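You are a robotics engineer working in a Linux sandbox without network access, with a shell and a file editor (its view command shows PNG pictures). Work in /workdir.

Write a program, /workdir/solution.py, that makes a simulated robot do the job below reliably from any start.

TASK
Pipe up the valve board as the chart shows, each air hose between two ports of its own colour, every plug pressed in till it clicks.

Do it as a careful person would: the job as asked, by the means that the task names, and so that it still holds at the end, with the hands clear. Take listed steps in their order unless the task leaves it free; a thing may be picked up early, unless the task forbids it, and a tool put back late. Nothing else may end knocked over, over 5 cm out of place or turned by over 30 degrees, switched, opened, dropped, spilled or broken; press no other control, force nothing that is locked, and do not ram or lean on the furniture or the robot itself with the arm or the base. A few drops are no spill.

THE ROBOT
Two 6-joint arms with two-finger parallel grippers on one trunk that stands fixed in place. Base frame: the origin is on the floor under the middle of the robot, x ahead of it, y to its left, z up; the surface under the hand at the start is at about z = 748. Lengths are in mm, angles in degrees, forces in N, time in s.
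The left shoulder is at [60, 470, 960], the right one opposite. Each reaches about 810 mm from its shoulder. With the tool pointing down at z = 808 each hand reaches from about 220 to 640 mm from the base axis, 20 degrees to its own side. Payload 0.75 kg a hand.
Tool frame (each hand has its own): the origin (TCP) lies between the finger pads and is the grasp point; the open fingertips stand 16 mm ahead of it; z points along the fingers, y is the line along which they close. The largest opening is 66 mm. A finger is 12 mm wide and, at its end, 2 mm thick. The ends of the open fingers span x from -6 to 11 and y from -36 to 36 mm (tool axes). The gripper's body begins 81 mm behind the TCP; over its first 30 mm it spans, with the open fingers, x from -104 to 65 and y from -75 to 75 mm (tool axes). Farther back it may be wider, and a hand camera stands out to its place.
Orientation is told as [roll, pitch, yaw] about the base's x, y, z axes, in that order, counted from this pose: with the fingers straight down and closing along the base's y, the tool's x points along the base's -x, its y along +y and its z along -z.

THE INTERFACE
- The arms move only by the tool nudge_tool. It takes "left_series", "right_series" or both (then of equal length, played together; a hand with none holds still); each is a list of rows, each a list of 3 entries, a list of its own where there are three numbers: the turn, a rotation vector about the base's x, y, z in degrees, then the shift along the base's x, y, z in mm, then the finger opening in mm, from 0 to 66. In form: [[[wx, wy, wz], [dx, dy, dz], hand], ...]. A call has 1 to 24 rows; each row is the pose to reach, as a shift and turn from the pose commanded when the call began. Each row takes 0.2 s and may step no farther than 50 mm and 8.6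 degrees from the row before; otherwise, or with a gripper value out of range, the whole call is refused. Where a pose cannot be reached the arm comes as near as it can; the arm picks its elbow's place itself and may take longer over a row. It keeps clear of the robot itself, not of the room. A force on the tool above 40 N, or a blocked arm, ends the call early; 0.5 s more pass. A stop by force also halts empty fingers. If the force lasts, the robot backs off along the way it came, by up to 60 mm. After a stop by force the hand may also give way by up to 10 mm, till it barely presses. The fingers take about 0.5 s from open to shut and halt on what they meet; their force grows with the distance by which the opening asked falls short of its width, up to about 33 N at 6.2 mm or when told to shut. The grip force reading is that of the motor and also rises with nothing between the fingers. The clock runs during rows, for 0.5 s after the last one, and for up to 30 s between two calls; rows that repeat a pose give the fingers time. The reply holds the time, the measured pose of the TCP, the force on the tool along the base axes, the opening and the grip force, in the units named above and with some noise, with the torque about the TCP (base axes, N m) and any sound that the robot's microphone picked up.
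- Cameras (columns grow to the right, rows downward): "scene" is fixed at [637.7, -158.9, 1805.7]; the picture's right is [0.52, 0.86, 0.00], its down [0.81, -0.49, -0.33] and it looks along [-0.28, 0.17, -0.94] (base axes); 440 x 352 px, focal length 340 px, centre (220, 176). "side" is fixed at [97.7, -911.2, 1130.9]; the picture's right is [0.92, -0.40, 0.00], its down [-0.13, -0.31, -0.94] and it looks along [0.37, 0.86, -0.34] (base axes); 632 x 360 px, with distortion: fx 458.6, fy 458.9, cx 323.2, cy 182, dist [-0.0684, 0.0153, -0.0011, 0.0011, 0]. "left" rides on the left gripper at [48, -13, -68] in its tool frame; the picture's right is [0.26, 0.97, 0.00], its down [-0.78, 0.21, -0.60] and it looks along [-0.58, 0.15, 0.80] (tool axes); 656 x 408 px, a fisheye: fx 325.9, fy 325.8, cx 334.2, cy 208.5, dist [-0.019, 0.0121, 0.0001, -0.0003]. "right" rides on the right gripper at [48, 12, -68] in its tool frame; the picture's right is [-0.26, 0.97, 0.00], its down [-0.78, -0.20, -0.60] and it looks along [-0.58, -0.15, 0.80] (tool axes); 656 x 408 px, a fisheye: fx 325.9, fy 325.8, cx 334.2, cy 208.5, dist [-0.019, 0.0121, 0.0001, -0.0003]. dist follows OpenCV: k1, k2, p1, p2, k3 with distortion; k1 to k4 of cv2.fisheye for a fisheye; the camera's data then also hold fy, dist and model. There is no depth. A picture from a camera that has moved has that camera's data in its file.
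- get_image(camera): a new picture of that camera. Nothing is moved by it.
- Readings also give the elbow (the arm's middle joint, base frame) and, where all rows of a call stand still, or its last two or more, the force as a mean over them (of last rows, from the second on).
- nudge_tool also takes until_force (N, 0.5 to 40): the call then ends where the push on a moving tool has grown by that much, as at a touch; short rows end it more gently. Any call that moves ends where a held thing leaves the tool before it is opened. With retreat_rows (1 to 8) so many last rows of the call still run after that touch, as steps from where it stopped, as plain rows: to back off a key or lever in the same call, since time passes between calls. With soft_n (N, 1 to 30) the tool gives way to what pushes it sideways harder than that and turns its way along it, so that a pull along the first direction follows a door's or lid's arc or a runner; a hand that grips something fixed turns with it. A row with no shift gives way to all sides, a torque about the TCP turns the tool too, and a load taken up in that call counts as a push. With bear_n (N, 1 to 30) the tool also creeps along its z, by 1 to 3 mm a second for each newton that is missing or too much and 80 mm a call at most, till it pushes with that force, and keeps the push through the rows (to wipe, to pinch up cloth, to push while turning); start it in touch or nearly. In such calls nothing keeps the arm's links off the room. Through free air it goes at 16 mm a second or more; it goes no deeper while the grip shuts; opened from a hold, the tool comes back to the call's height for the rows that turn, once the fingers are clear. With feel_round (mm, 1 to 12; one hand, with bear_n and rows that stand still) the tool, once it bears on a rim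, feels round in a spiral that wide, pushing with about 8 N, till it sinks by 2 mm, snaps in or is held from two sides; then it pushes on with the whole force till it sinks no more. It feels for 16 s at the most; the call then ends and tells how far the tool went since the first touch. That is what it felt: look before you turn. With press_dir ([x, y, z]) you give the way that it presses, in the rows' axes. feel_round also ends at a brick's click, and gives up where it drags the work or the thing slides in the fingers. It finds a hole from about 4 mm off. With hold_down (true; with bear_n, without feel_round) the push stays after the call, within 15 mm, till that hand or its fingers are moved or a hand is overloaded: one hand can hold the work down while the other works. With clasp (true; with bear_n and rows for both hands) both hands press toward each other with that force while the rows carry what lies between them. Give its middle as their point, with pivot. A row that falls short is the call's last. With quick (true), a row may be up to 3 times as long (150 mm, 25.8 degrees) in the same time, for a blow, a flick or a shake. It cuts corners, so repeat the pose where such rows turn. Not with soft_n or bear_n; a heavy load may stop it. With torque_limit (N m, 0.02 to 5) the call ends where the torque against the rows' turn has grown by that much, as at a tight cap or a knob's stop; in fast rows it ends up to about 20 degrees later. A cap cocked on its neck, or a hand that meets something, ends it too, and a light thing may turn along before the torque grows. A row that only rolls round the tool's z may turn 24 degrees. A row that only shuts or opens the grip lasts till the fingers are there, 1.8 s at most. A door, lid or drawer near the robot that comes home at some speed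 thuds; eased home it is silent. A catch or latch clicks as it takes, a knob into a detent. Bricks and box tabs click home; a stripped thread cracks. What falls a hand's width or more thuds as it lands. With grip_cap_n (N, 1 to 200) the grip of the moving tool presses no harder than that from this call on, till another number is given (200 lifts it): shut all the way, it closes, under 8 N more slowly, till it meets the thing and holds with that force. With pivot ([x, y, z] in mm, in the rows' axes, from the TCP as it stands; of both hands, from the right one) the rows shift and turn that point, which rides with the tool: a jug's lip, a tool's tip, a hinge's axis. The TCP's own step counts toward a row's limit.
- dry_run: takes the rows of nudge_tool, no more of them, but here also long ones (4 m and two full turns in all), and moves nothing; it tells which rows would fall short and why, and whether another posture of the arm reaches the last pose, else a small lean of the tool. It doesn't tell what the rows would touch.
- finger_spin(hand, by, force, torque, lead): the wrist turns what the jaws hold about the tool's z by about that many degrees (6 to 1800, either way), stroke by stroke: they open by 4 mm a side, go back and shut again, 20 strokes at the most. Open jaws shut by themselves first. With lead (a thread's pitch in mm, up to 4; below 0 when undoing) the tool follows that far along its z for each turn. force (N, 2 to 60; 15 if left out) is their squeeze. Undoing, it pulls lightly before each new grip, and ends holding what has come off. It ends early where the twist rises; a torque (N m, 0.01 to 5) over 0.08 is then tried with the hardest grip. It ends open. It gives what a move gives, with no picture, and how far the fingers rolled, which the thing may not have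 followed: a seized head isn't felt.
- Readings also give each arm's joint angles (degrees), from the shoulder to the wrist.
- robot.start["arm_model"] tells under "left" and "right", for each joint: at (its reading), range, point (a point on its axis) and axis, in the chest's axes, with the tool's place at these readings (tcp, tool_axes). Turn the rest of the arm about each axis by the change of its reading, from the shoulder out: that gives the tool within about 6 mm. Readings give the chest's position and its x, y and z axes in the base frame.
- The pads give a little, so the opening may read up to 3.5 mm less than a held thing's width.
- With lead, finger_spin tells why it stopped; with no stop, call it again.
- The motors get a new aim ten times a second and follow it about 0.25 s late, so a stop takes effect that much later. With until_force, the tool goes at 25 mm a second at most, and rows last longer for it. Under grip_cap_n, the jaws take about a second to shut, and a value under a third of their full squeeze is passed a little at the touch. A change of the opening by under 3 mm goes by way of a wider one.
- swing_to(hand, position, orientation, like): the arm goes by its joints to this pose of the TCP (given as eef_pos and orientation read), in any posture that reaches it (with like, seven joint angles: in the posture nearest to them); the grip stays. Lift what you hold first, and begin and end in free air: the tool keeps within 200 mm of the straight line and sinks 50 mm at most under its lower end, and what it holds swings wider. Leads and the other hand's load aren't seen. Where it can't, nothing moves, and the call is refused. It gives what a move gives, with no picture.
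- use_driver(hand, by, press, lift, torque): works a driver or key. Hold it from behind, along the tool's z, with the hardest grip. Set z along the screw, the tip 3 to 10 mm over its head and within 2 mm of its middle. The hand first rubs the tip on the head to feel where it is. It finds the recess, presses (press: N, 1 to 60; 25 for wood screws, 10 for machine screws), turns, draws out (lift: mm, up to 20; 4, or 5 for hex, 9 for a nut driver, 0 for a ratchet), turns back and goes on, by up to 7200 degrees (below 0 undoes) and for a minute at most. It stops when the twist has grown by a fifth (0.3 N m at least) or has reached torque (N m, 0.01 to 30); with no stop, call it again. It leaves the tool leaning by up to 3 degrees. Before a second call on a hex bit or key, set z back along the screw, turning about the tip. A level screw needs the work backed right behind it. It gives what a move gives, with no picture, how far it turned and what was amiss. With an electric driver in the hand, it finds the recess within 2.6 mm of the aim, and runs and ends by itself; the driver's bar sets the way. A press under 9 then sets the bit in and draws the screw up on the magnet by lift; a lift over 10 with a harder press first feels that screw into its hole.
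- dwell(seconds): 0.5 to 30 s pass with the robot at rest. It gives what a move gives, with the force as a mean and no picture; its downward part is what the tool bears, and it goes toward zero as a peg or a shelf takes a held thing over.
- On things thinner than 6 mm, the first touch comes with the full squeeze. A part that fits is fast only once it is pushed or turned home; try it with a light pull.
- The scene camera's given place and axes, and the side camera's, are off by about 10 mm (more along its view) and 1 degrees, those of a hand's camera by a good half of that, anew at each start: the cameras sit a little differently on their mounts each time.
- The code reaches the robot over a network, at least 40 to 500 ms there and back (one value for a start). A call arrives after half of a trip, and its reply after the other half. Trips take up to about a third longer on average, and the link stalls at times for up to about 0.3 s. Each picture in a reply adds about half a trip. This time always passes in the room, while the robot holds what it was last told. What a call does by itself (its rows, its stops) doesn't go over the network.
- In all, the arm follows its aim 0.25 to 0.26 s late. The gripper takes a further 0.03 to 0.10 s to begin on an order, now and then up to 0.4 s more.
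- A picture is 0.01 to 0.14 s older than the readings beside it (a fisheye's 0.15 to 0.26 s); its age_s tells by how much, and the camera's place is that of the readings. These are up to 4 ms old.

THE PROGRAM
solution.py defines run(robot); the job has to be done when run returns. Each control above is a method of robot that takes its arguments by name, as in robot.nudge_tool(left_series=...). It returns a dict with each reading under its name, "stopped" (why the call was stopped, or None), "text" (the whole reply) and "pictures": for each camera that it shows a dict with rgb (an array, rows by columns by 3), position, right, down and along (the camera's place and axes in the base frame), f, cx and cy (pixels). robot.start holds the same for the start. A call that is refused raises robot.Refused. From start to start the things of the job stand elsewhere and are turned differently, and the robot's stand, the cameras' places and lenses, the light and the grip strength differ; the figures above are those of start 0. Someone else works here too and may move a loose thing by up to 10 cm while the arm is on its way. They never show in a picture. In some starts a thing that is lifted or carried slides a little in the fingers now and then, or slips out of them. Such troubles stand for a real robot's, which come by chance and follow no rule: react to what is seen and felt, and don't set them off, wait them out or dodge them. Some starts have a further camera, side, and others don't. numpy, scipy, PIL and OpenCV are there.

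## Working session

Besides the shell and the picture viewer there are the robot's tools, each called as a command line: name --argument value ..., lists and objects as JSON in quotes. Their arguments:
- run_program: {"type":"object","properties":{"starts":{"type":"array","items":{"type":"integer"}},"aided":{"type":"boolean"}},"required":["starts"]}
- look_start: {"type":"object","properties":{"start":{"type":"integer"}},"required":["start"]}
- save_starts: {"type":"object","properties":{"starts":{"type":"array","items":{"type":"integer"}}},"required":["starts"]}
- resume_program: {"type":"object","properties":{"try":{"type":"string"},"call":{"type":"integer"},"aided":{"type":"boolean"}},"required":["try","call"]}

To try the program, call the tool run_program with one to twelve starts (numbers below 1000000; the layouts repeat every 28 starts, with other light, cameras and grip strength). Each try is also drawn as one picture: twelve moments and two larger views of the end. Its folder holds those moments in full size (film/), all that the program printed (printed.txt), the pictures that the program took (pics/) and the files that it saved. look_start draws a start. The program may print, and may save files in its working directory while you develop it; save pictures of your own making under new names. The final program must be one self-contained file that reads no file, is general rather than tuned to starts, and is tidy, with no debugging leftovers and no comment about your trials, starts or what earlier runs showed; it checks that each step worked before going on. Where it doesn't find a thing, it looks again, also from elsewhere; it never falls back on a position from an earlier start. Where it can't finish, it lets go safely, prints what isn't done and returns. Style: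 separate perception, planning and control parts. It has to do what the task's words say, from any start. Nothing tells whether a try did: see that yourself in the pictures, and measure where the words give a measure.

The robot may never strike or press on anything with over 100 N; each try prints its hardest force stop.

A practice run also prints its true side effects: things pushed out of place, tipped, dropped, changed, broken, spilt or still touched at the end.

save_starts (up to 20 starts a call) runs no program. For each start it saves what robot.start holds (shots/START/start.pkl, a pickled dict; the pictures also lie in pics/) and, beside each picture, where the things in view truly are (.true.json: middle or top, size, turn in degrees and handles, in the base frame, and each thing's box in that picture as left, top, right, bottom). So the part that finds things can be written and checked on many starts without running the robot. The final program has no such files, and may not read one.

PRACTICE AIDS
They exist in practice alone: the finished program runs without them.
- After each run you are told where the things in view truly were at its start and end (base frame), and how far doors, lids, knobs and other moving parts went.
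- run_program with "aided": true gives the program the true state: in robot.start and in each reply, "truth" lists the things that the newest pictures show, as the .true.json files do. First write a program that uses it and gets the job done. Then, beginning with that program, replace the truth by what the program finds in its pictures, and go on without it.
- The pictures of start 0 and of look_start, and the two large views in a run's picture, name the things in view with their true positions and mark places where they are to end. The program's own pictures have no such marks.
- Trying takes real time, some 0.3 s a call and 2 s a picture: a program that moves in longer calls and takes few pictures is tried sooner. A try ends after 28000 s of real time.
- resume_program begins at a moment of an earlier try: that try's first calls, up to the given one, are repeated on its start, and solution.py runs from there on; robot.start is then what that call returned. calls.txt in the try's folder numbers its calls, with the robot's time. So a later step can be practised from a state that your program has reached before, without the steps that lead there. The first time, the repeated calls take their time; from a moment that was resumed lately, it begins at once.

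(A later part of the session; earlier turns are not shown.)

```bash
cd /workdir && ls && wc -l src/*.py && cat build.sh && cat src/f_skills.py
```

```text
__pycache__
build.sh
dev
old
pics
runs
shots
solution.py
src
start0
tmp
  214 src/a_geometry.py
  325 src/b_board.py
  248 src/c_plugs.py
  279 src/d_plan.py
  180 src/e_control.py
  244 src/f_skills.py
   73 src/g_job.py
   47 src/x_dev.py
    8 src/x_exp.py
 1618 total
#!/bin/bash
# build.sh dev [extra files] | final
cd /workdir/src
if [ "$1" = final ]; then cat a_geometry.py b_board.py c_plugs.py d_plan.py e_control.py f_skills.py g_job.py | grep -v '#DEV' > ../solution.py
else shift; cat a_geometry.py b_board.py c_plugs.py d_plan.py e_control.py f_skills.py g_job.py x_dev.py "$@" > ../solution.py; fi
python3 -m py_compile ../solution.py && wc -l ../solution.py


# ======================================================================================
# Control: the skills
# ======================================================================================

# Views of the board for the calibration, for the left hand: place over the board, azimuth, elevation, camera up.
TOUR = (((-90, 60, 170), -30, 80, False), ((-60, 70, 100), -60, 60, True), ((-80, 70, 100), -100, 55, True),
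        ((-130, 40, 70), -90, 42, False), ((-150, 10, 70), -10, 42, False), ((-70, 60, 80), -25, 42, False))
HOSE_GRIP = 55.0  # how far behind a barrel's middle a hose is held


def rest(*arms):
    travel({arm: resting_posture(arm.calibration, arm.side) for arm in arms})


def calibrate(arm):
    calibration, out = arm.calibration, OUTWARD[arm.side]
    for (x, y, z), azimuth, elevation, camera_up in TOUR:
        q = within_reach(calibration, arm.side, calibration.from_board([x, out * y, z]), tool_axes(out * azimuth, elevation, camera_up))
        if q is not None:
            arm.travel(q, hold=2)
            view = calibration.learn(arm.look(), PORTS)
            say(arm.side, 'ports', len(view.ports))  #DEV


def survey(arm):
    """The plugs that lie on this arm's side of the board."""
    calibration, out = arm.calibration, OUTWARD[arm.side]
    orientations = [tool_axes(-out * azimuth, elevation, True) for azimuth in (10, 30, -10, 50) for elevation in (48, 60)]
    views = []
    for x in (-230, -90, 50):
        q = viewing_posture(arm.room, arm.side, calibration.from_board([x, out * 300, -PORT_HEIGHT]), 250, orientations, gaze=49)
        if q is not None:
            arm.travel(q, width=66, hold=1)
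            views.append(arm.look())
    plugs = lying_plugs(views, calibration.table_z, lambda points: out * calibration.to_board(points)[:, 1] > 185)
    corner = calibration.from_board([-400, out * 420, 0])[:2] - [0, 280]
    judge_plugs(plugs, table_maps(views, ground_grid(corner, corner + [680, 560], calibration.table_z + 5, 1)), corner)
    for p in plugs: say('  lying', p.colour, p.centre, round(azimuth_of(p.axis)), 'score %.2f' % p.score, p.room, p.uncovered)  #DEV
    return plugs


def sight(view, plug, mm=1.0, degrees=1.0):
    """A plug's pose after one more picture, also if it has moved a little."""
    seen = track_plug(view, plug.blurred(mm, degrees))
    if seen.score < 0.3:
        nearby = find_plugs(view, plug.colour, lambda points: np.linalg.norm(points - plug.centre, axis=1) < 35)
        seen = max([seen] + [fit_plug(view, plug.blurred(8, 8), other) for other in nearby[:2]], key=lambda found: found.score)
    say('  sight', seen.centre, seen.axis, 'moved', seen.centre - plug.centre, 'score %.2f' % seen.score, 'truth', truth_near(seen))  #DEV
    if seen.score < 0.2:
        raise Trouble(f"the {plug.colour} plug isn't where it was")
    return seen


def reach(arm, p, R, width=None, step=8.0, tolerance=0.8):
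    """Goes straight to a pose, and once more if the tool came to rest off it."""
    arm.line(p, R, width, step)
    miss = p - arm.pose[0]
    if np.linalg.norm(miss) > tolerance:
        arm.line(p + 0.5 * miss, R, step=step)
    say('  reach miss', miss, p - arm.pose[0])  #DEV


def refit_hold(arm, view):
    """Updates where the held plug lies between the fingers."""
    held = arm.held
    prior = Plug(held.colour, held.centre, held.axis).blurred((4, 1, 4), (1, 2, 1))
    seen = track_plug(view, prior.moved(*view.tool)).within(*view.tool)
    say('  hold', seen.centre, np.degrees(np.arctan2(seen.axis[:2], seen.axis[2])), 'tip', seen.tip, 'score %.2f' % seen.score, 'w', arm.opening)  #DEV
    if seen.score > 0.1:
        arm.held = seen


def close_on(arm, plug, by_hose):
    """Shuts the fingers and notes what they hold."""
    arm.grip(0, rows=4)
    say('  closed', arm.opening, arm.reply[arm.side + '_finger_force'])  #DEV
    if not (2 < arm.opening < 8 if by_hose else 9 < arm.opening < 16):
        arm.grip(30)
        raise Trouble(f"the {arm.side} hand missed the {plug.colour} hose")
    held = plug.within(*arm.pose)
    arm.held, arm.by_hose = Plug(plug.colour, held.centre * [1, 0, 1], held.axis * [1, 0, 1]), by_hose
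    if not by_hose:
        refit_hold(arm, arm.look())


def pick(arm, plug, grasp):
    """Grips a lying plug by its barrel."""
    _, approach, slant = grasp
    width = float(np.clip(9 + 2 * plug.room, 19, 26))
    R = grasp_axes(plug.axis, approach, slant)
    arm.travel(arm.posture(plug.centre - R @ GRIP_POINT - 50 * approach, R), width=44, hold=2)
    plug = sight(arm.look(), plug, (4, 4, 0.5), (4, 4, 1))
    approach = square_to(plug.axis, approach)
    R = grasp_axes(plug.axis, approach, slant)
    p = plug.centre - R @ GRIP_POINT + approach
    p[2] = max(p[2], arm.calibration.table_z + 1 - lowest(arm.side, R, width))
    reach(arm, p - 15 * approach, R, width, tolerance=1.5)
    before = arm.force
    arm.line(p, R, step=4)
    say('  at plug', plug.within(*arm.pose).centre, 'F', before, arm.force)  #DEV
    if arm.force[2] > 14:
        arm.send([arm.pushing(*arm.pose, -2 * UP, GRIP_POINT)] * 2)
    close_on(arm, plug, by_hose=False)


def lift(arm):
    """Raises a hose from where it lies, straight up at first."""
    arm.line(arm.pose[0] + 30 * UP)
    arm.travel(raised(arm.calibration, arm.side, arm.q, 270))


def present(arm):
    """Holds a hose up for the other hand; returns about where its free plug hangs."""
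    out = OUTWARD[arm.side]
    place, azimuth = np.array([360, out * 120, 1215.0]), -out * 80
    arm.travel(arm.posture(place, tool_axes(azimuth, 52, False)), speed=0.6)
    return place + 90 * heading(azimuth) - 180 * UP


def level_orientations(azimuths):
    return [tool_axes(azimuth, 90 - SLANT, False) for azimuth in azimuths]


def find_hanging(arm, colour, expected):
    """Looks for a plug that hangs about there, from two sides."""
    def near(points):
        return (np.linalg.norm(points[:, :2] - expected[:2], axis=1) < 190) & (np.abs(points[:, 2] - expected[2]) < 130)

    inward = -OUTWARD[arm.side]
    for azimuths in ((70, 55, 85), (25, 40, 100)):
        arm.travel(viewing_posture(arm.room, arm.side, expected, 260, level_orientations(inward * np.array(azimuths)), gaze=32), width=66, hold=2)
        view = arm.look()
        plugs = find_plugs(view, colour, near)
        for p in plugs: say('  hanging', p.centre, p.axis, 'score %.2f' % p.score, 'rel', p.centre - arm.other.pose[0], 'truth', truth_near(p))  #DEV
        if plugs:
            return fit_plug(view, Plug(colour, plugs[0].centre, -UP).blurred(20, 12), plugs[0])
    raise Trouble(f"no {colour} plug hangs there")


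def still(arm, plug):
    """Watches a hanging plug till it has stopped swinging."""
    for _ in range(8):
        before, plug = plug, sight(arm.look(), plug, 3, 2)
        if np.linalg.norm(plug.centre - before.centre) < 1.0:
            return plug
        arm.robot.dwell(seconds=1.3)
    return plug


def take(arm, plug, by_hose):
    """Grips a hanging plug by its barrel, or by the hose behind it."""
    def target():
        return plug.centre - (HOSE_GRIP * plug.axis if by_hose else 0)

    azimuth = azimuth_of(arm.pose[1][:, 2]) + OUTWARD[arm.side] * np.array([50, 35, -45])
    arm.travel(viewing_posture(arm.room, arm.side, plug.centre, 170, level_orientations(azimuth)), hold=2)
    plug = still(arm, sight(arm.look(), plug, 3, 3))
    grasps = plan_grasps(arm.room, arm.side, target(), plug.axis, 44, toward=heading(-80 * OUTWARD[arm.side]))
    if not grasps:
        raise Trouble(f"the {arm.side} hand can't get at the plug")
    _, approach, slant = grasps[0]
    say('  grasp', azimuth_of(approach), grasps[0][0])  #DEV
    R = grasp_axes(plug.axis, approach, slant)
    arm.travel(arm.posture(target() - R @ GRIP_POINT - 50 * approach, R), width=50, hold=2)
    plug = sight(arm.look(), plug)
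    approach = square_to(plug.axis, approach)
    R = grasp_axes(plug.axis, approach, slant)
    reach(arm, target() - R @ GRIP_POINT + (8 if by_hose else 1) * approach, R, 36, tolerance=1.5)
    close_on(arm, plug, by_hose)


def spread(arms):
    """Takes two hands that hold one hose apart, facing each other."""
    travel({arm: arm.posture(np.array([385, OUTWARD[arm.side] * 125, 1080.0]), tool_axes(-OUTWARD[arm.side] * 85, 52, False))
            for arm in arms}, speed=0.6, tether=(120, 300))


def withdraw(arm, backward):
    """Opens the fingers and takes them away from what they held."""
    arm.held = None
    arm.grip(26)
    p, R = arm.pose
    arm.line(p + 24 * backward + 4 * UP, R, step=8)
    try:
        arm.line(p + 24 * backward - 60 * R[:, 2] + 15 * UP, R, step=20)
    except Unreachable:
        arm.travel(raised(arm.calibration, arm.side, arm.q, 50))


def hover(arm, port, azimuth):
    """Brings the held plug over a port and looks; returns where the port's mouth is for this arm."""
    calibration = arm.calibration
    R = upright(arm.held, azimuth)
    arm.line(calibration.port(port) + 14 * UP - R @ arm.held.tip, R, step=8, hold=2)
    view = calibration.learn(arm.look(), [name for name in PORTS if name not in arm.room.seated])
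    refit_hold(arm, view)
    p, R = arm.pose
    mouth = p + R @ view.tool[1].T @ (calibration.port(port) - view.tool[0])
    say('  hover', port, azimuth, 'ports', view.ports, 'local', mouth - calibration.port(port), 'q', arm.q)  #DEV
    return mouth


def tip_of(arm):
    return arm.held.moved(*arm.pose).tip


def push(arm, spot, R, force, rows=2):
    """Pushes the held plug down with a force, its tip over a spot; returns how deep the tip is."""
    tip = np.r_[spot[:2], tip_of(arm)[2] - np.sign(force)]
    arm.send([arm.pushing(tip - R @ arm.held.tip, R, -force * UP, arm.held.tip)] * rows)
    say('  push', force, 'tip', tip_of(arm) - spot, 'F', arm.reply[arm.side + '_contact_force'], 'w', arm.opening, arm.heard)  #DEV
    return spot[2] - tip_of(arm)[2]


def enter(arm, mouth, azimuth):
    """Finds the port's bore with the plug's tip; returns the spot at which it went in."""
    R, ahead, aside = upright(arm.held, azimuth), heading(azimuth), heading(azimuth + 90)
    for a, b in ((0, 0), (2, 0), (-2, 0), (0, 2), (0, -2), (4, 0), (-4, 0), (2, 2), (2, -2), (-2, 2), (-2, -2)):
        spot = mouth + a * ahead + b * aside
        if tip_of(arm)[2] < mouth[2] + 3:
            arm.line(arm.pose[0] + (mouth[2] + 5 - tip_of(arm)[2]) * UP, R, step=4)
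        reach(arm, spot + 3 * UP - R @ arm.held.tip, R, step=4, tolerance=0.5)
        arm.line(spot - 2 * UP - R @ arm.held.tip, R, step=2)
        say('  try', a, b, 'tip', tip_of(arm) - spot)  #DEV
        if max(push(arm, spot, R, force) for force in (4, 7)) > 4:
            return np.r_[tip_of(arm)[:2], mouth[2]]
    raise Trouble("the plug doesn't find the port's bore")


def seat(arm, port, azimuth):
    """Presses the held plug into a port till it clicks, tries it with a light pull and lets go."""
    spot = enter(arm, hover(arm, port, azimuth), azimuth)
    R = upright(arm.held, azimuth)
    for force in (11, 14, 17, 20, 23):
        depth = push(arm, spot, R, force)
        if "snap" in arm.heard:
            break
    if push(arm, spot, R, -6) < depth - 5 or depth < 8:
        raise Trouble(f"the plug didn't click into {port}")
    push(arm, spot, R, 0, rows=1)
    arm.room.seated.add(port)
    withdraw(arm, -heading(azimuth))
```

```bash
cd /workdir && cat src/g_job.py src/x_exp.py src/x_dev.py
```

```text
# ======================================================================================
# The job
# ======================================================================================

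LINKS = [("2A", "DOOR A"), ("2B", "DOOR B"), ("1B", "SHUTTLE B"), ("1A", "SHUTTLE A"), ("3A", "CLAMP A"), ("3B", "CLAMP B"), ("P", "REGULATOR")]


class Job:
    def __init__(self, robot):
        self.calibration = Calibration(robot.start, {side: Kinematics(robot.start, side) for side in SIDES})
        self.room = Room(self.calibration)
        self.arms = {side: Arm(robot, side, self.room) for side in SIDES}

    def prepare(self):
        calibration, (left, right) = self.calibration, self.arms.values()
        views = [calibration.view(arm.side, arm.robot.start["pictures"][arm.side], arm.q) for arm in (right, left)]
        calibration.set_board(find_board(views[0]))
        for view in views:
            calibration.learn(view, PORTS)
        for arm in (left, right):
            arm.wake()
        rest(left)
        for arm in (right, left):
            calibrate(arm)
            rest(arm)
        say('calibrated', calibration.x[:4])  #DEV

    def fetch(self, colour, side):
        arm = self.arms[side]
        options = []
        for plug in survey(arm):
            grasps = plan_grasps(self.room, side, plug.centre, plug.axis, 22, (SLANT, 65, 45)) if plug.colour == colour else []
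            if grasps:
                options.append((grasps[0][0] + 20 * (not plug.uncovered) + 2 * max(0, 8 - plug.room) - 5 * plug.score, plug, grasps[0]))
        if not options:
            raise Trouble(f"no {colour} plug to be had")
        cost, plug, grasp = min(options, key=lambda option: option[0])
        say('pick', cost, plug.centre, grasp)  #DEV
        pick(arm, plug, grasp)
        lift(arm)
        return arm

    def go_seat(self, arm, port, facing):
        options = plan_insertions(self.room, arm.side, port, facing, arm.held)
        if not options:
            raise Trouble(f"the {arm.side} hand can't reach {port}")
        azimuth = options[0][1]
        say('seat', arm.side, port, options[:3])  #DEV
        R = upright(arm.held, azimuth)
        goals = {arm: arm.posture(self.calibration.port(port) + 55 * UP - R @ arm.held.tip, R)}
        if arm.other.held is not None:
            goals[arm.other] = waiting_posture(self.room, arm.other.side, port, azimuth)
        travel(goals, speed=0.6, tether=(170, 310) if arm.other.held is not None else None)
        snap(arm.robot)  #DEV
        seat(arm, port, azimuth)

    def pipe(self, link, side, ports):
        arm = self.fetch(PORT_COLOUR[link[0]], side)
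        other = arm.other
        plug = find_hanging(other, arm.held.colour, present(arm))
        snap(arm.robot)  #DEV
        take(other, plug, by_hose=False)
        spread(self.arms.values())
        snap(arm.robot)  #DEV
        arm, other = self.arms[ports], self.arms[ports].other
        self.go_seat(arm, link[0], -90 * OUTWARD[arm.side])
        rest(arm)
        self.room.arches[link] = arch(link)
        self.go_seat(other, link[1], azimuth_of(self.calibration.port(link[0]) - self.calibration.port(link[1])))
        rest(other)
        snap(arm.robot)  #DEV
def main(robot):
    job=Job(robot); job.prepare(); state(job)
    st=int(os.getcwd().split('start')[-1]) if 'start' in os.getcwd() else 0
    plans=[[(("2B","DOOR B"),'left','right'),(("2A","DOOR A"),'right','right')],
           [(("1B","SHUTTLE B"),'left','left'),(("3A","CLAMP A"),'right','right')],
           [(("P","REGULATOR"),'left','left'),(("3B","CLAMP B"),'right','right')]][st%3]
    for p in plans:
        job.pipe(*p); state(job)


# ---- development only ----
import pickle, time, traceback, os
np.set_printoptions(precision=2,suppress=True,linewidth=220)
SPY=None
def say(*a):
    if SPY: print('[%d %.0fs]'%(SPY.n,SPY.t),*a,file=SPY.f,flush=True)
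def snap(robot):
    robot.get_image(camera='scene')
    if 'side' in robot.start['pictures']: robot.get_image(camera='side')
def truth_near(p):
    if not SPY or not SPY.truth: return None
    t=SPY.truth; t=t['things'] if isinstance(t,dict) else t
    t=[x for x in t if x['name']==p.colour+' hose plug']
    if not t: return None
    x=min(t,key=lambda x:np.linalg.norm(x['centre']-p.centre)); return (x['centre']-p.centre-9*p.axis).round(1).tolist(),x.get('tilt')
class Spy:
    def __init__(s,robot,replay=None):
        s.r=robot; s.start=robot.start; s.Refused=robot.Refused; s.n=0; s.f=open('log.txt','w'); s.truth=robot.start.get('truth'); s.t=0; s.out=open('log.pkl','wb'); s.old=[]
        if replay:
            f=open(f'/workdir/runs/{replay[0]}/log.pkl','rb'); s.start=pickle.load(f); s.old=[pickle.load(f) for _ in range(replay[1])]
        pickle.dump(s.start,s.out)
    def __getattr__(s,name):
        def call(**kw):
            if s.n<len(s.old):
                n0,kw0,r=s.old[s.n]; assert n0==name,(s.n,n0,name); pickle.dump((name,kw0,r),s.out)
                r=dict(r,pictures={k:dict(p,rgb=cv2.imdecode(p['rgb'],1)) for k,p in r.get('pictures',{}).items()})
            else:
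                r=getattr(s.r,name)(**kw)
                pickle.dump((name,kw,dict(r,pictures={k:dict(p,rgb=cv2.imencode('.png',p['rgb'])[1]) for k,p in r.get('pictures',{}).items()})),s.out)
            s.out.flush(); s.n+=1; s.t=r.get('time_s',s.t)
            if r.get('truth'): s.truth=r['truth']
            if 'text' in r and name!='get_image':
                extra=[l for l in r['text'].split('\n') if l and not l.startswith(('left','right','chest','time_s','stops so far'))]
                if extra: say('   TEXT',extra)
            return r
        return call
def state(job):
    os.makedirs('state',exist_ok=True)
    pickle.dump(dict(x=job.calibration.x,cov=job.calibration.cov,seated=job.room.seated,arches=job.room.arches,arms={k:{n:(v.__dict__ if isinstance(v,Plug) else v) for n,v in a.__dict__.items() if n in('command','width','held','by_hose')} for k,a in job.arms.items()}),open('state/%d.pkl'%SPY.n,'wb'))
def run(robot):
    global SPY
    SPY=robot=Spy(robot,globals().get('REPLAY'))
    try: main(robot)
    except Exception: say(traceback.format_exc())
    say('END cpu %.0f'%time.process_time())
```

```bash
cd /workdir && cat src/d_plan.py src/e_control.py
```

```text
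# ======================================================================================
# Planning
# ======================================================================================

# What stands on the board, in its axes: x from, x to, y from, y to, top.
BOARD_BOXES = np.array([
    (-250, 45, -185, 185, -47), (-42, 14, -155, 155, -19), (14, 42, -135, 90, -20),
    (-131, -99, 55, 155, -19), (-121, -109, 18, 55, -28), (-131, -99, -125, -25, -19), (-121, -109, -162, -125, -28),
    (-214, -182, -85, 15, -19), (-204, -192, -122, -85, -28), (-230, -180, 88, 152, -17), (-212, -184, 119, 148, 13),
] + [(x - 8, x + 8, y - 8, y + 8, 0) for x, y, _ in PORTS.values()], float)
SEATED_DEPTH = TIP_END - COLLAR_END
PLUG_STAND = COLLAR_END - FERRULE_END  # how far a seated plug stands over its port
GRIP_POINT = np.array([1.5, 0.0, 11.2])  # where a barrel's middle is to lie between the fingers
SLANT = 55.0  # between the fingers and a held plug
FINGER_SPHERES = 28
OUTWARD = {"left": 1, "right": -1}


@functools.lru_cache(maxsize=64)
def hand_spheres(side, width):
    """The gripper as spheres in the tool's frame: x, y, z and radius; the fingers' come first."""
    spheres = []
    for sign, z in itertools.product((1, -1), (14.5, 8, 0, -10, -22, -38, -55)):
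        radius = 1 + 0.165 * (16 - z)
        spheres += [(x, sign * (width / 2 + radius), z, radius)
                    for x in (-2 - 0.1 * (16 - z) + radius, 8 + 0.235 * (16 - z) - radius)]
    spheres += [(0, sign * (width / 2 + 12), -70, 20) for sign in (1, -1)]
    spheres += [(x, y, -94, 16) for x in (-16, 16) for y in (-58, -30, 0, 30, 58)]
    spheres += [(0, 0, z, 36) for z in (-125, -160, -195)]
    lens = -14 * OUTWARD[side]
    spheres += [(54, lens, -76, 16), (35, lens, -92, 10), (-80, 0, -100, 27), (-50, 0, -118, 18)]
    return np.array(spheres, float)


def placed(spheres, p, R):
    return np.c_[p + spheres[:, :3] @ R.T, spheres[:, 3]]


def lowest(side, R, width):
    """The height of a hand's lowest point over its TCP."""
    spheres = placed(hand_spheres(side, width), 0, R)
    return (spheres[:, 2] - spheres[:, 3]).min()


def box_distance(points, boxes):
    """Each point's distance from the nearest of the boxes, which stand on the table."""
    x, y, z = points.T[:, :, None]
    gaps = np.stack([np.maximum(boxes[:, 0] - x, x - boxes[:, 1]), np.maximum(boxes[:, 2] - y, y - boxes[:, 3]),
                     z - boxes[:, 4]])
    return (np.linalg.norm(np.maximum(gaps, 0), axis=0) + np.minimum(gaps.max(axis=0), 0)).min(axis=1)


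def arch(link):
    """Points along the hose that stands between two ports, in the board's axes."""
    a, b = (PORT_PLACE[port] + PLUG_STAND * UP for port in link)
    angle = np.linspace(0, np.pi, 27)[:, None]
    for height in np.arange(60, 200, 4.0):
        points = a + (b - a) * (1 - np.cos(angle)) / 2 + height * np.sin(angle) * UP
        if np.linalg.norm(np.diff(points, axis=0), axis=1).sum() > HOSE_LENGTH:
            break
    return points


class Room:
    """What the arms have to keep clear of."""

    def __init__(self, calibration):
        self.calibration = calibration
        self.seated = set()
        self.arches = {}
        self.arms = {}

    def spheres(self, side, q, width):
        """An arm as spheres in the base frame, with the plug that it holds."""
        p, R = self.calibration.tool(side, q)
        hand, held = hand_spheres(side, width), self.arms[side].held
        if held is not None:
            hand = np.vstack([np.r_[held.tip - TIP_RADIUS * held.axis, TIP_RADIUS], hand])
        _, _, elbow, _, wrist, _ = self.calibration.kinematics[side].chain(q)[2]
        forearm = np.c_[np.linspace(wrist, elbow, 6)[1:], np.full(5, 38.0)]
        return np.vstack([placed(hand, p, R), forearm])

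    def gaps(self, spheres):
        """Each sphere's distance from the table, the board with its seated plugs, and the chart."""
        points = self.calibration.to_board(spheres[:, :3])
        plugs = [(x - 7, x + 7, y - 7, y + 7, PLUG_STAND) for x, y, _ in map(PORTS.get, self.seated)]
        height = points[:, 2] + PORT_HEIGHT
        chart = np.max([75 + 0.3 * height - points[:, 0], np.abs(points[:, 1]) - 290, height - 300], axis=0)
        return np.min([box_distance(points, np.vstack([BOARD_BOXES] + plugs)), height, chart], axis=0) - spheres[:, 3]

    def hose_points(self):
        return self.calibration.from_board(np.vstack(list(self.arches.values()) + [[0, 0, -1e3]]))

    def hose_gap(self, spheres):
        return (np.linalg.norm(spheres[:, None, :3] - self.hose_points(), axis=-1).min(axis=1) - spheres[:, 3]).min()

    def crowding(self, spheres):
        """How much standing hose a hand pushes aside that comes down to this place."""
        offsets = self.hose_points()[:, None] - spheres[:, :3]
        offsets[..., 2] = np.minimum(offsets[..., 2], 0)
        depth = (spheres[:, 3] + 10 - np.linalg.norm(offsets, axis=-1)).max(axis=1)
        return np.clip(depth / 15, 0, 1).sum()

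    def clearance(self, postures, hoses=False):
        """The least room that the arms have in these postures; an arm without one stays where it is."""
        spheres = {side: self.spheres(side, postures.get(side, arm.q), arm.width) for side, arm in self.arms.items()}
        gaps = [self.gaps(spheres[side]).min() for side in postures]
        if hoses:
            gaps += [self.hose_gap(spheres[side]) for side in postures]
        return min(gaps + [apart(*spheres.values()) - 10])


def apart(a, b):
    return (np.linalg.norm(a[:, None, :3] - b[:, :3], axis=-1) - a[:, 3:] - b[:, 3]).min()


def joint_line(q0, q1, step=6.0):
    return list(np.linspace(q0, q1, int(np.abs(q1 - q0).max() / step) + 2)[1:])


def wrist_cost(q):
    """How awkward a posture is: near the wrist's singularity, or stretched, the arm is hard to steer."""
    return max(0, 30 - q[4]) ** 2 / 25 + max(0, abs(q[3]) - 100) / 6 + max(0, 25 - q[2]) / 2


def posture(calibration, side, p, R):
    """The joint readings for a pose, with the wrist bent the usual way; None if there are none."""
    return next((q for q in calibration.readings_for(side, p, R) if q[4] > 14), None)


def raised(calibration, side, q, height):
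    """A posture like this one with the tool so much higher, and nearer to the shoulder if need be."""
    p, R = calibration.tool(side, q)
    back = unit(calibration.kinematics[side].pivots[1] - p)
    for lean in (0, 0.3, 0.6):
        found = posture(calibration, side, p + height * (UP + lean * back), R)
        if found is not None and np.abs(found - q).max() < 70:
            return found
    return q + np.array([0, -height / 9, 0, 0, 0, 0])


def plan_route(room, goals, margin=25.0, tether=None):
    """Waypoints (arms by joints) that take the arms to their goals clear of the room; None if there are none.

    The tether is the least and the most that the two tools may be apart on the way."""
    sides, calibration = list(goals), room.calibration
    q0, q1 = np.array([room.arms[side].q for side in sides]), np.array(list(goals.values()))

    def lifted(q, height):
        return np.array([raised(calibration, side, joints, height) for side, joints in zip(sides, q)]) if height else q

    def routes():
        for up, down in sorted(itertools.product((0, 60, 130, 220), repeat=2), key=sum):
            a, b = lifted(q0, up), lifted(q1, down)
            yield [a, b, q1]
            if len(sides) == 2:
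                for share in ([[0.7], [0.1]], [[0.1], [0.7]]):
                    yield [a, a + (b - a) * share, b, q1]

    def span(q):
        postures = dict(zip(sides, q))
        left, right = (calibration.tool(side, postures.get(side, arm.q))[0] for side, arm in room.arms.items())
        return np.linalg.norm(left - right)

    for hoses in (True, False):
        first, last = (room.clearance(dict(zip(sides, q)), hoses) for q in (q0, q1))
        for route in routes():
            path = [q for a, b in zip([q0] + route, route) for q in joint_line(a, b)]
            if all(room.clearance(dict(zip(sides, q)), hoses)
                   > min(margin, first - 2 + 0.3 * np.abs(q - q0).max(), last - 2 + 0.3 * np.abs(q - q1).max())
                   and (tether is None or tether[0] < span(q) < tether[1]) for q in path):
                return route
    return None


def grasp_axes(axis, approach, slant):
    """The tool's axes for a thing along this axis that lies at a slant to the fingers."""
    s, c = np.sin(np.radians(slant)), np.cos(np.radians(slant))
    x, z = s * axis - c * approach, c * axis + s * approach
    return np.column_stack([x, np.cross(z, x), z])


def square_to(axis, direction):
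    return unit(direction - (direction @ axis) * axis)


def plan_grasps(room, side, centre, axis, width, slants=(SLANT,), toward=-UP, standoff=50.0):
    """Ways to grip a barrel or a piece of hose, the best first: cost, approach direction and slant."""
    calibration, grasps = room.calibration, []
    other = next(arm for name, arm in room.arms.items() if name != side)
    others = room.spheres(other.side, other.q, other.width)
    downward = square_to(axis, np.array([0.01, 0, -1]))
    for slant, roll in itertools.product(slants, range(-180, 180, 10)):
        approach = rot(axis * roll) @ downward
        R = grasp_axes(axis, approach, slant)
        if room.gaps(placed(hand_spheres(side, width), centre - R @ GRIP_POINT, R)).min() < -3:
            continue
        near, far = (posture(calibration, side, centre - R @ GRIP_POINT - back * approach, R) for back in (0, standoff))
        if near is None or far is None or np.abs(near - far).max() > 45:
            continue
        spheres = room.spheres(side, near, width)
        gaps = np.minimum(room.gaps(spheres), room.gaps(room.spheres(side, far, width)))
        tips, body, between = gaps[:FINGER_SPHERES].min(), gaps[FINGER_SPHERES:].min(), apart(spheres, others)
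        if tips > -3 and body > 3 and between > 12:
            cost = wrist_cost(near) + wrist_cost(far) / 2 + room.crowding(spheres) + abs(slant - slants[0]) / 4
            cost += max(0, 1 - tips) + max(0, 12 - body) / 3 + max(0, 40 - between) / 6
            cost += angle_between(approach, toward) / 12 + np.abs(far - room.arms[side].q).max() / 60
            grasps.append((cost, approach, slant))
    return sorted(grasps, key=lambda grasp: grasp[0])


def upright(held, azimuth):
    """The tool's axes that stand a held plug on its tip, the fingers pointing toward the azimuth."""
    R = tool_axes(azimuth, 90 - np.degrees(np.arctan2(held.axis[0], held.axis[2])), camera_up=False)
    return rot_between(R @ held.axis, -UP) @ R


USUAL_HOLD = Plug(None, GRIP_POINT, [np.sin(np.radians(SLANT)), 0, np.cos(np.radians(SLANT))])


def plan_insertions(room, side, port, facing, held=USUAL_HOLD):
    """The azimuths from which a hand can seat a plug in a port, the best first, with their costs.

    The hand should about face the hose's other end."""
    calibration, found = room.calibration, []
    for azimuth in range(-140, 141, 10):
        R = upright(held, azimuth)
        seated, above = (posture(calibration, side, calibration.port(port) + height * UP - R @ held.tip, R)
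                         for height in (-SEATED_DEPTH, 60))
        if seated is None or above is None or np.abs(seated - above).max() > 45:
            continue
        spheres = room.spheres(side, seated, 24)[int(room.arms[side].held is not None):]
        gaps = room.gaps(spheres)
        tips, body = gaps[:FINGER_SPHERES].min(), gaps[FINGER_SPHERES:].min()
        if tips > 0 and body > 2:
            cost = wrist_cost(seated) + room.crowding(spheres) + max(0, 4 - tips) + max(0, 12 - body) / 2
            found.append((float(cost + (wrap(azimuth - facing) / 40) ** 2), azimuth))
    return sorted(found)


def viewing_posture(room, side, target, distance, orientations, gaze=24.0):
    """The handiest posture from which a hand's camera sees a point, so many degrees off the way its fingers point."""
    calibration = room.calibration
    spot = calibration.seat(side)[0] * [1, 0.5, 1] + distance * rot([0, -gaze, 0])[:, 2]
    options = [posture(calibration, side, target - R @ spot, R) for R in orientations]
    costs = [(wrist_cost(q) + np.abs(q - room.arms[side].q).max() / 60 + rank / 2, rank)
             for rank, q in enumerate(options) if q is not None and room.clearance({side: q}) > 12]
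    return options[min(costs)[1]] if costs else None


def within_reach(calibration, side, p, R):
    """The posture for this pose, or for the nearest one toward the arm's shoulder that is handy."""
    shoulder = calibration.kinematics[side].pivots[1]
    for back in range(0, 300, 25):
        q = posture(calibration, side, p + back * unit((shoulder - p) * [1, 1, 0]), R)
        if q is not None and q[2] > 20:
            return q
    return None


def resting_posture(calibration, side):
    return posture(calibration, side, np.array([300, OUTWARD[side] * 380, 1040.0]), tool_axes(-OUTWARD[side] * 40, 70, False))


def waiting_posture(room, side, port, azimuth):
    """Where a hand holds the other end of a hose that goes into a port from this azimuth.

    The hands face each other with little slack between them, so that the hose can't fall behind a gripper."""
    calibration, arm = room.calibration, room.arms[side]
    centre, options = calibration.port(port), []
    for turn, look, height in itertools.product(range(-60, 61, 20), (0, -25, 25), (130, 170)):
        p = centre + np.sqrt((235 if arm.by_hose else 260) ** 2 - height ** 2) * heading(azimuth + turn) + height * UP
        q = posture(calibration, side, p, tool_axes(azimuth + turn + 180 + look, 58, False))
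        if q is not None and room.gaps(room.spheres(side, q, arm.width)).min() > 25:
            cost = wrist_cost(q) + room.crowding(room.spheres(side, q, arm.width)) + max(0, q[4] - 70) / 10
            options.append((cost + abs(turn) / 40 + abs(look) / 20 + height / 100, q))
    return min(options, key=lambda option: option[0], default=(0, None))[1]


# ======================================================================================
# Control: the arms
# ======================================================================================

class Trouble(Exception):
    """A step didn't work."""


class Unreachable(Trouble):
    """A move couldn't be planned; nothing has moved."""


class Arm:
    """Moves one arm to true poses, making up for its calibration and for its joints' friction and sag."""

    COMPLIANCE = np.array([0.5, 0.23, 0.25, 0.8, 0.42, 0.8])  # degrees for each N m

    def __init__(self, robot, side, room):
        self.robot, self.side, self.room, self.calibration = robot, side, room, room.calibration
        self.kinematics = self.calibration.kinematics[side]
        self.width = 66.0
        self.held = None  # the plug that it holds or that hangs just below its fingers, in the tool's frame
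        self.by_hose = False
        self.heard = ""
        self.read(robot.start)
        self.command = self.q.copy()
        room.arms[side] = self

    def read(self, reply):
        self.reply = reply
        self.q = self.kinematics.measured(reply)

    @property
    def pose(self):
        return self.calibration.tool(self.side, self.q)

    @property
    def opening(self):
        return self.reply[self.side + "_width"]

    @property
    def force(self):
        return np.array(self.reply[self.side + "_contact_force"])

    @property
    def other(self):
        return next(arm for arm in self.room.arms.values() if arm is not self)

    def posture(self, p, R):
        return posture(self.calibration, self.side, p, R)

    def wake(self):
        """Makes the commanded pose a known one."""
        p, R = self.kinematics.pose(self.q)
        orientation = Rotation.from_matrix(R @ np.diag([-1.0, 1.0, -1.0])).as_euler("xyz", degrees=True)
        self.command = self.kinematics.refine(self.q, p + 15 * UP, R)
        self.read(self.robot.swing_to(hand=self.side, position=(p + 15 * UP).tolist(), orientation=orientation.tolist()))

    def _lag_band(self, q):
        """By how much each joint's command leads its reading when it turns backward, and when forward."""
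        p, R, pivots, hinges = self.kinematics.chain(q)
        loads = ((1, (pivots[1] + pivots[2]) / 2, 9.8), (2, (pivots[2] + pivots[4]) / 2, 7.8), (5, p - 110 * R[:, 2], 8.8))
        torque = np.zeros(6)
        for last, centre, weight in loads:
            torque[:last + 1] += np.sum(hinges * np.cross(centre - pivots, -UP * weight), axis=1)[:last + 1] / 1000
        low = np.array([0, -0.32, -0.2, -0.8, -0.4, 0]) * torque - [0.12, 0, 0.02, 0.2, 0.22, 0.2]
        high = np.array([0, -0.033, -0.08, -0.8, -0.4, 0]) * torque + [0.12, 0, 0.37, 0.2, 0.16, 0.2]
        return np.minimum(low, high), np.maximum(low, high)

    def commands(self, path):
        """The commands that make the joints follow this path."""
        q, lag, commands = self.q, self.command - self.q, []
        for goal in path:
            low, high = self._lag_band(goal)
            share, lag = np.clip((goal - q) / 0.12, -1, 1), np.clip(lag, low, high)
            lag = lag + np.abs(share) * (np.where(share > 0, high, low) - lag)
            q = goal
            commands.append(q + lag)
        return commands

    def pushing(self, p, R, force, point):
        """The command under which the tool, held at a pose, pushes with this force at a point of its frame."""
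        q = self.calibration.readings_for(self.side, p, R, self.q)
        jacobian, (low, high) = self.kinematics.jacobian(q), self._lag_band(q)
        torque = (np.degrees(jacobian[:3]).T @ force + jacobian[3:].T @ np.cross(R @ point, force)) / 1000
        return q + (low + high) / 2 + (high - low) / 2 * np.clip(torque / 0.3, -1, 1) + self.COMPLIANCE * torque

    def straight(self, p, R=None, step=12.0):
        """The joint path that takes the tool straight to a true pose, so many mm to the row."""
        p0, R0 = self.pose
        turn = np.zeros(3) if R is None else rotvec(R @ R0.T)
        count = int(max(np.linalg.norm(p - p0) / step, np.linalg.norm(turn) / 5)) + 1
        path = [self.q]
        for share in np.arange(1, count + 1) / count:
            path.append(self.calibration.readings_for(self.side, p0 + share * (p - p0), rot(share * turn) @ R0, path[-1]))
            if not self.kinematics.allows(path[-1], 1) or np.abs(path[-1] - path[-2]).max() > 25:
                raise Unreachable(f"the {self.side} arm can't go straight there")
        return path[1:]

    def send(self, commands, width=None, hold=0):
        self.width = self.width if width is None else float(width)
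        play({self: commands}, hold)

    def line(self, p, R=None, width=None, step=12.0, hold=0):
        self.send(self.commands(self.straight(p, R, step)), width, hold)

    def travel(self, q, width=None, **options):
        self.width = self.width if width is None else float(width)
        travel({self: q}, **options)

    def grip(self, width, rows=3):
        self.send([self.command] * rows, width)

    def look(self):
        """A picture from this hand's camera, at rest."""
        camera = self.calibration.view(self.side, self.robot.get_image(camera=self.side)["pictures"][self.side], self.q)
        camera.width = self.opening
        return camera


def row_count(arms, q0, q1):
    """How many rows of full length it takes the arms from one set of joint angles to the next."""
    counts = [np.abs(q1 - q0).max() / 12]
    for arm, a, b in zip(arms, q0, q1):
        (p0, R0), (p1, R1) = arm.kinematics.pose(a), arm.kinematics.pose(b)
        counts += [np.linalg.norm(p1 - p0) / 44, np.linalg.norm(rotvec(R1 @ R0.T)) / 7.8]
    return max(counts)


def play(commands, hold=0):
    """Plays the arms' joint commands as rows; raises Trouble if the robot stops or a hand loses its hold."""
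    arms = list(commands)
    rows = [np.array([arm.command for arm in arms])]
    for row in np.stack(list(commands.values()), axis=1):
        rows += list(np.linspace(rows[-1], row, int(row_count(arms, rows[-1], row)) + 2)[1:])
    rows = np.array(rows[1:] + rows[-1:] * hold)
    everyone = list(arms[0].room.arms.values())
    for arm in arms:
        arm.heard = ""
    for chunk in np.array_split(rows, -(-len(rows) // 24)):
        series = {}
        for arm, path in zip(arms, np.swapaxes(chunk, 0, 1)):
            p0, R0 = arm.kinematics.pose(arm.command)
            series[arm.side + "_series"] = [[rotvec(R @ R0.T).tolist(), (p - p0).tolist(), arm.width]
                                            for p, R in map(arm.kinematics.pose, path)]
            arm.command = path[-1]
        reply = arms[0].robot.nudge_tool(**series)
        halted = reply["stopped"] or "commanded pose is now" in reply["text"]
        for arm in everyone:
            arm.read(reply)
            arm.heard += " ".join(line for line in reply["text"].splitlines() if line.startswith("heard"))
            if halted and arm in arms:
                arm.command = arm.q.copy()
        lost = [arm for arm in everyone if arm.held is not None and arm.opening < (2 if arm.by_hose else 8)]
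        for arm in lost:
            arm.held = None
        if lost or halted:
            raise Trouble(f"the {lost[0].side} hand lost its hold" if lost else reply["stopped"] or "a move fell short")


def travel(goals, speed=0.85, hold=0, **limits):
    """Takes arms to postures together, by a planned route and gently at both ends."""
    arms = list(goals)
    if any(q is None for q in goals.values()):
        raise Unreachable("a pose is out of reach")
    route = plan_route(arms[0].room, {arm.side: q for arm, q in goals.items()}, **limits)
    if route is None:
        raise Unreachable("there is no clear way")
    corners = [np.array([arm.q for arm in arms])] + route
    fine = np.array(corners[:1] + [q for a, b in zip(corners, corners[1:]) for q in joint_line(a, b, 4.0)])
    along = np.r_[0, np.cumsum([row_count(arms, a, b) + 1e-6 for a, b in zip(fine, fine[1:])])]
    pace = np.ones(int(along[-1] / speed + 1.3) + (along[-1] > 1.5 * speed))
    pace[[0, -1]] = 0.4
    path = interp1d(along / along[-1], fine, axis=0)(np.minimum(np.cumsum(pace) / pace.sum(), 1))
    play({arm: arm.commands(path[:, k]) for k, arm in enumerate(arms)}, hold)
    for arm, q in goals.items():
        if np.linalg.norm(arm.kinematics.pose(q)[0] - arm.kinematics.pose(arm.q)[0]) > 15:
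            raise Trouble(f"something holds the {arm.side} arm back")
```

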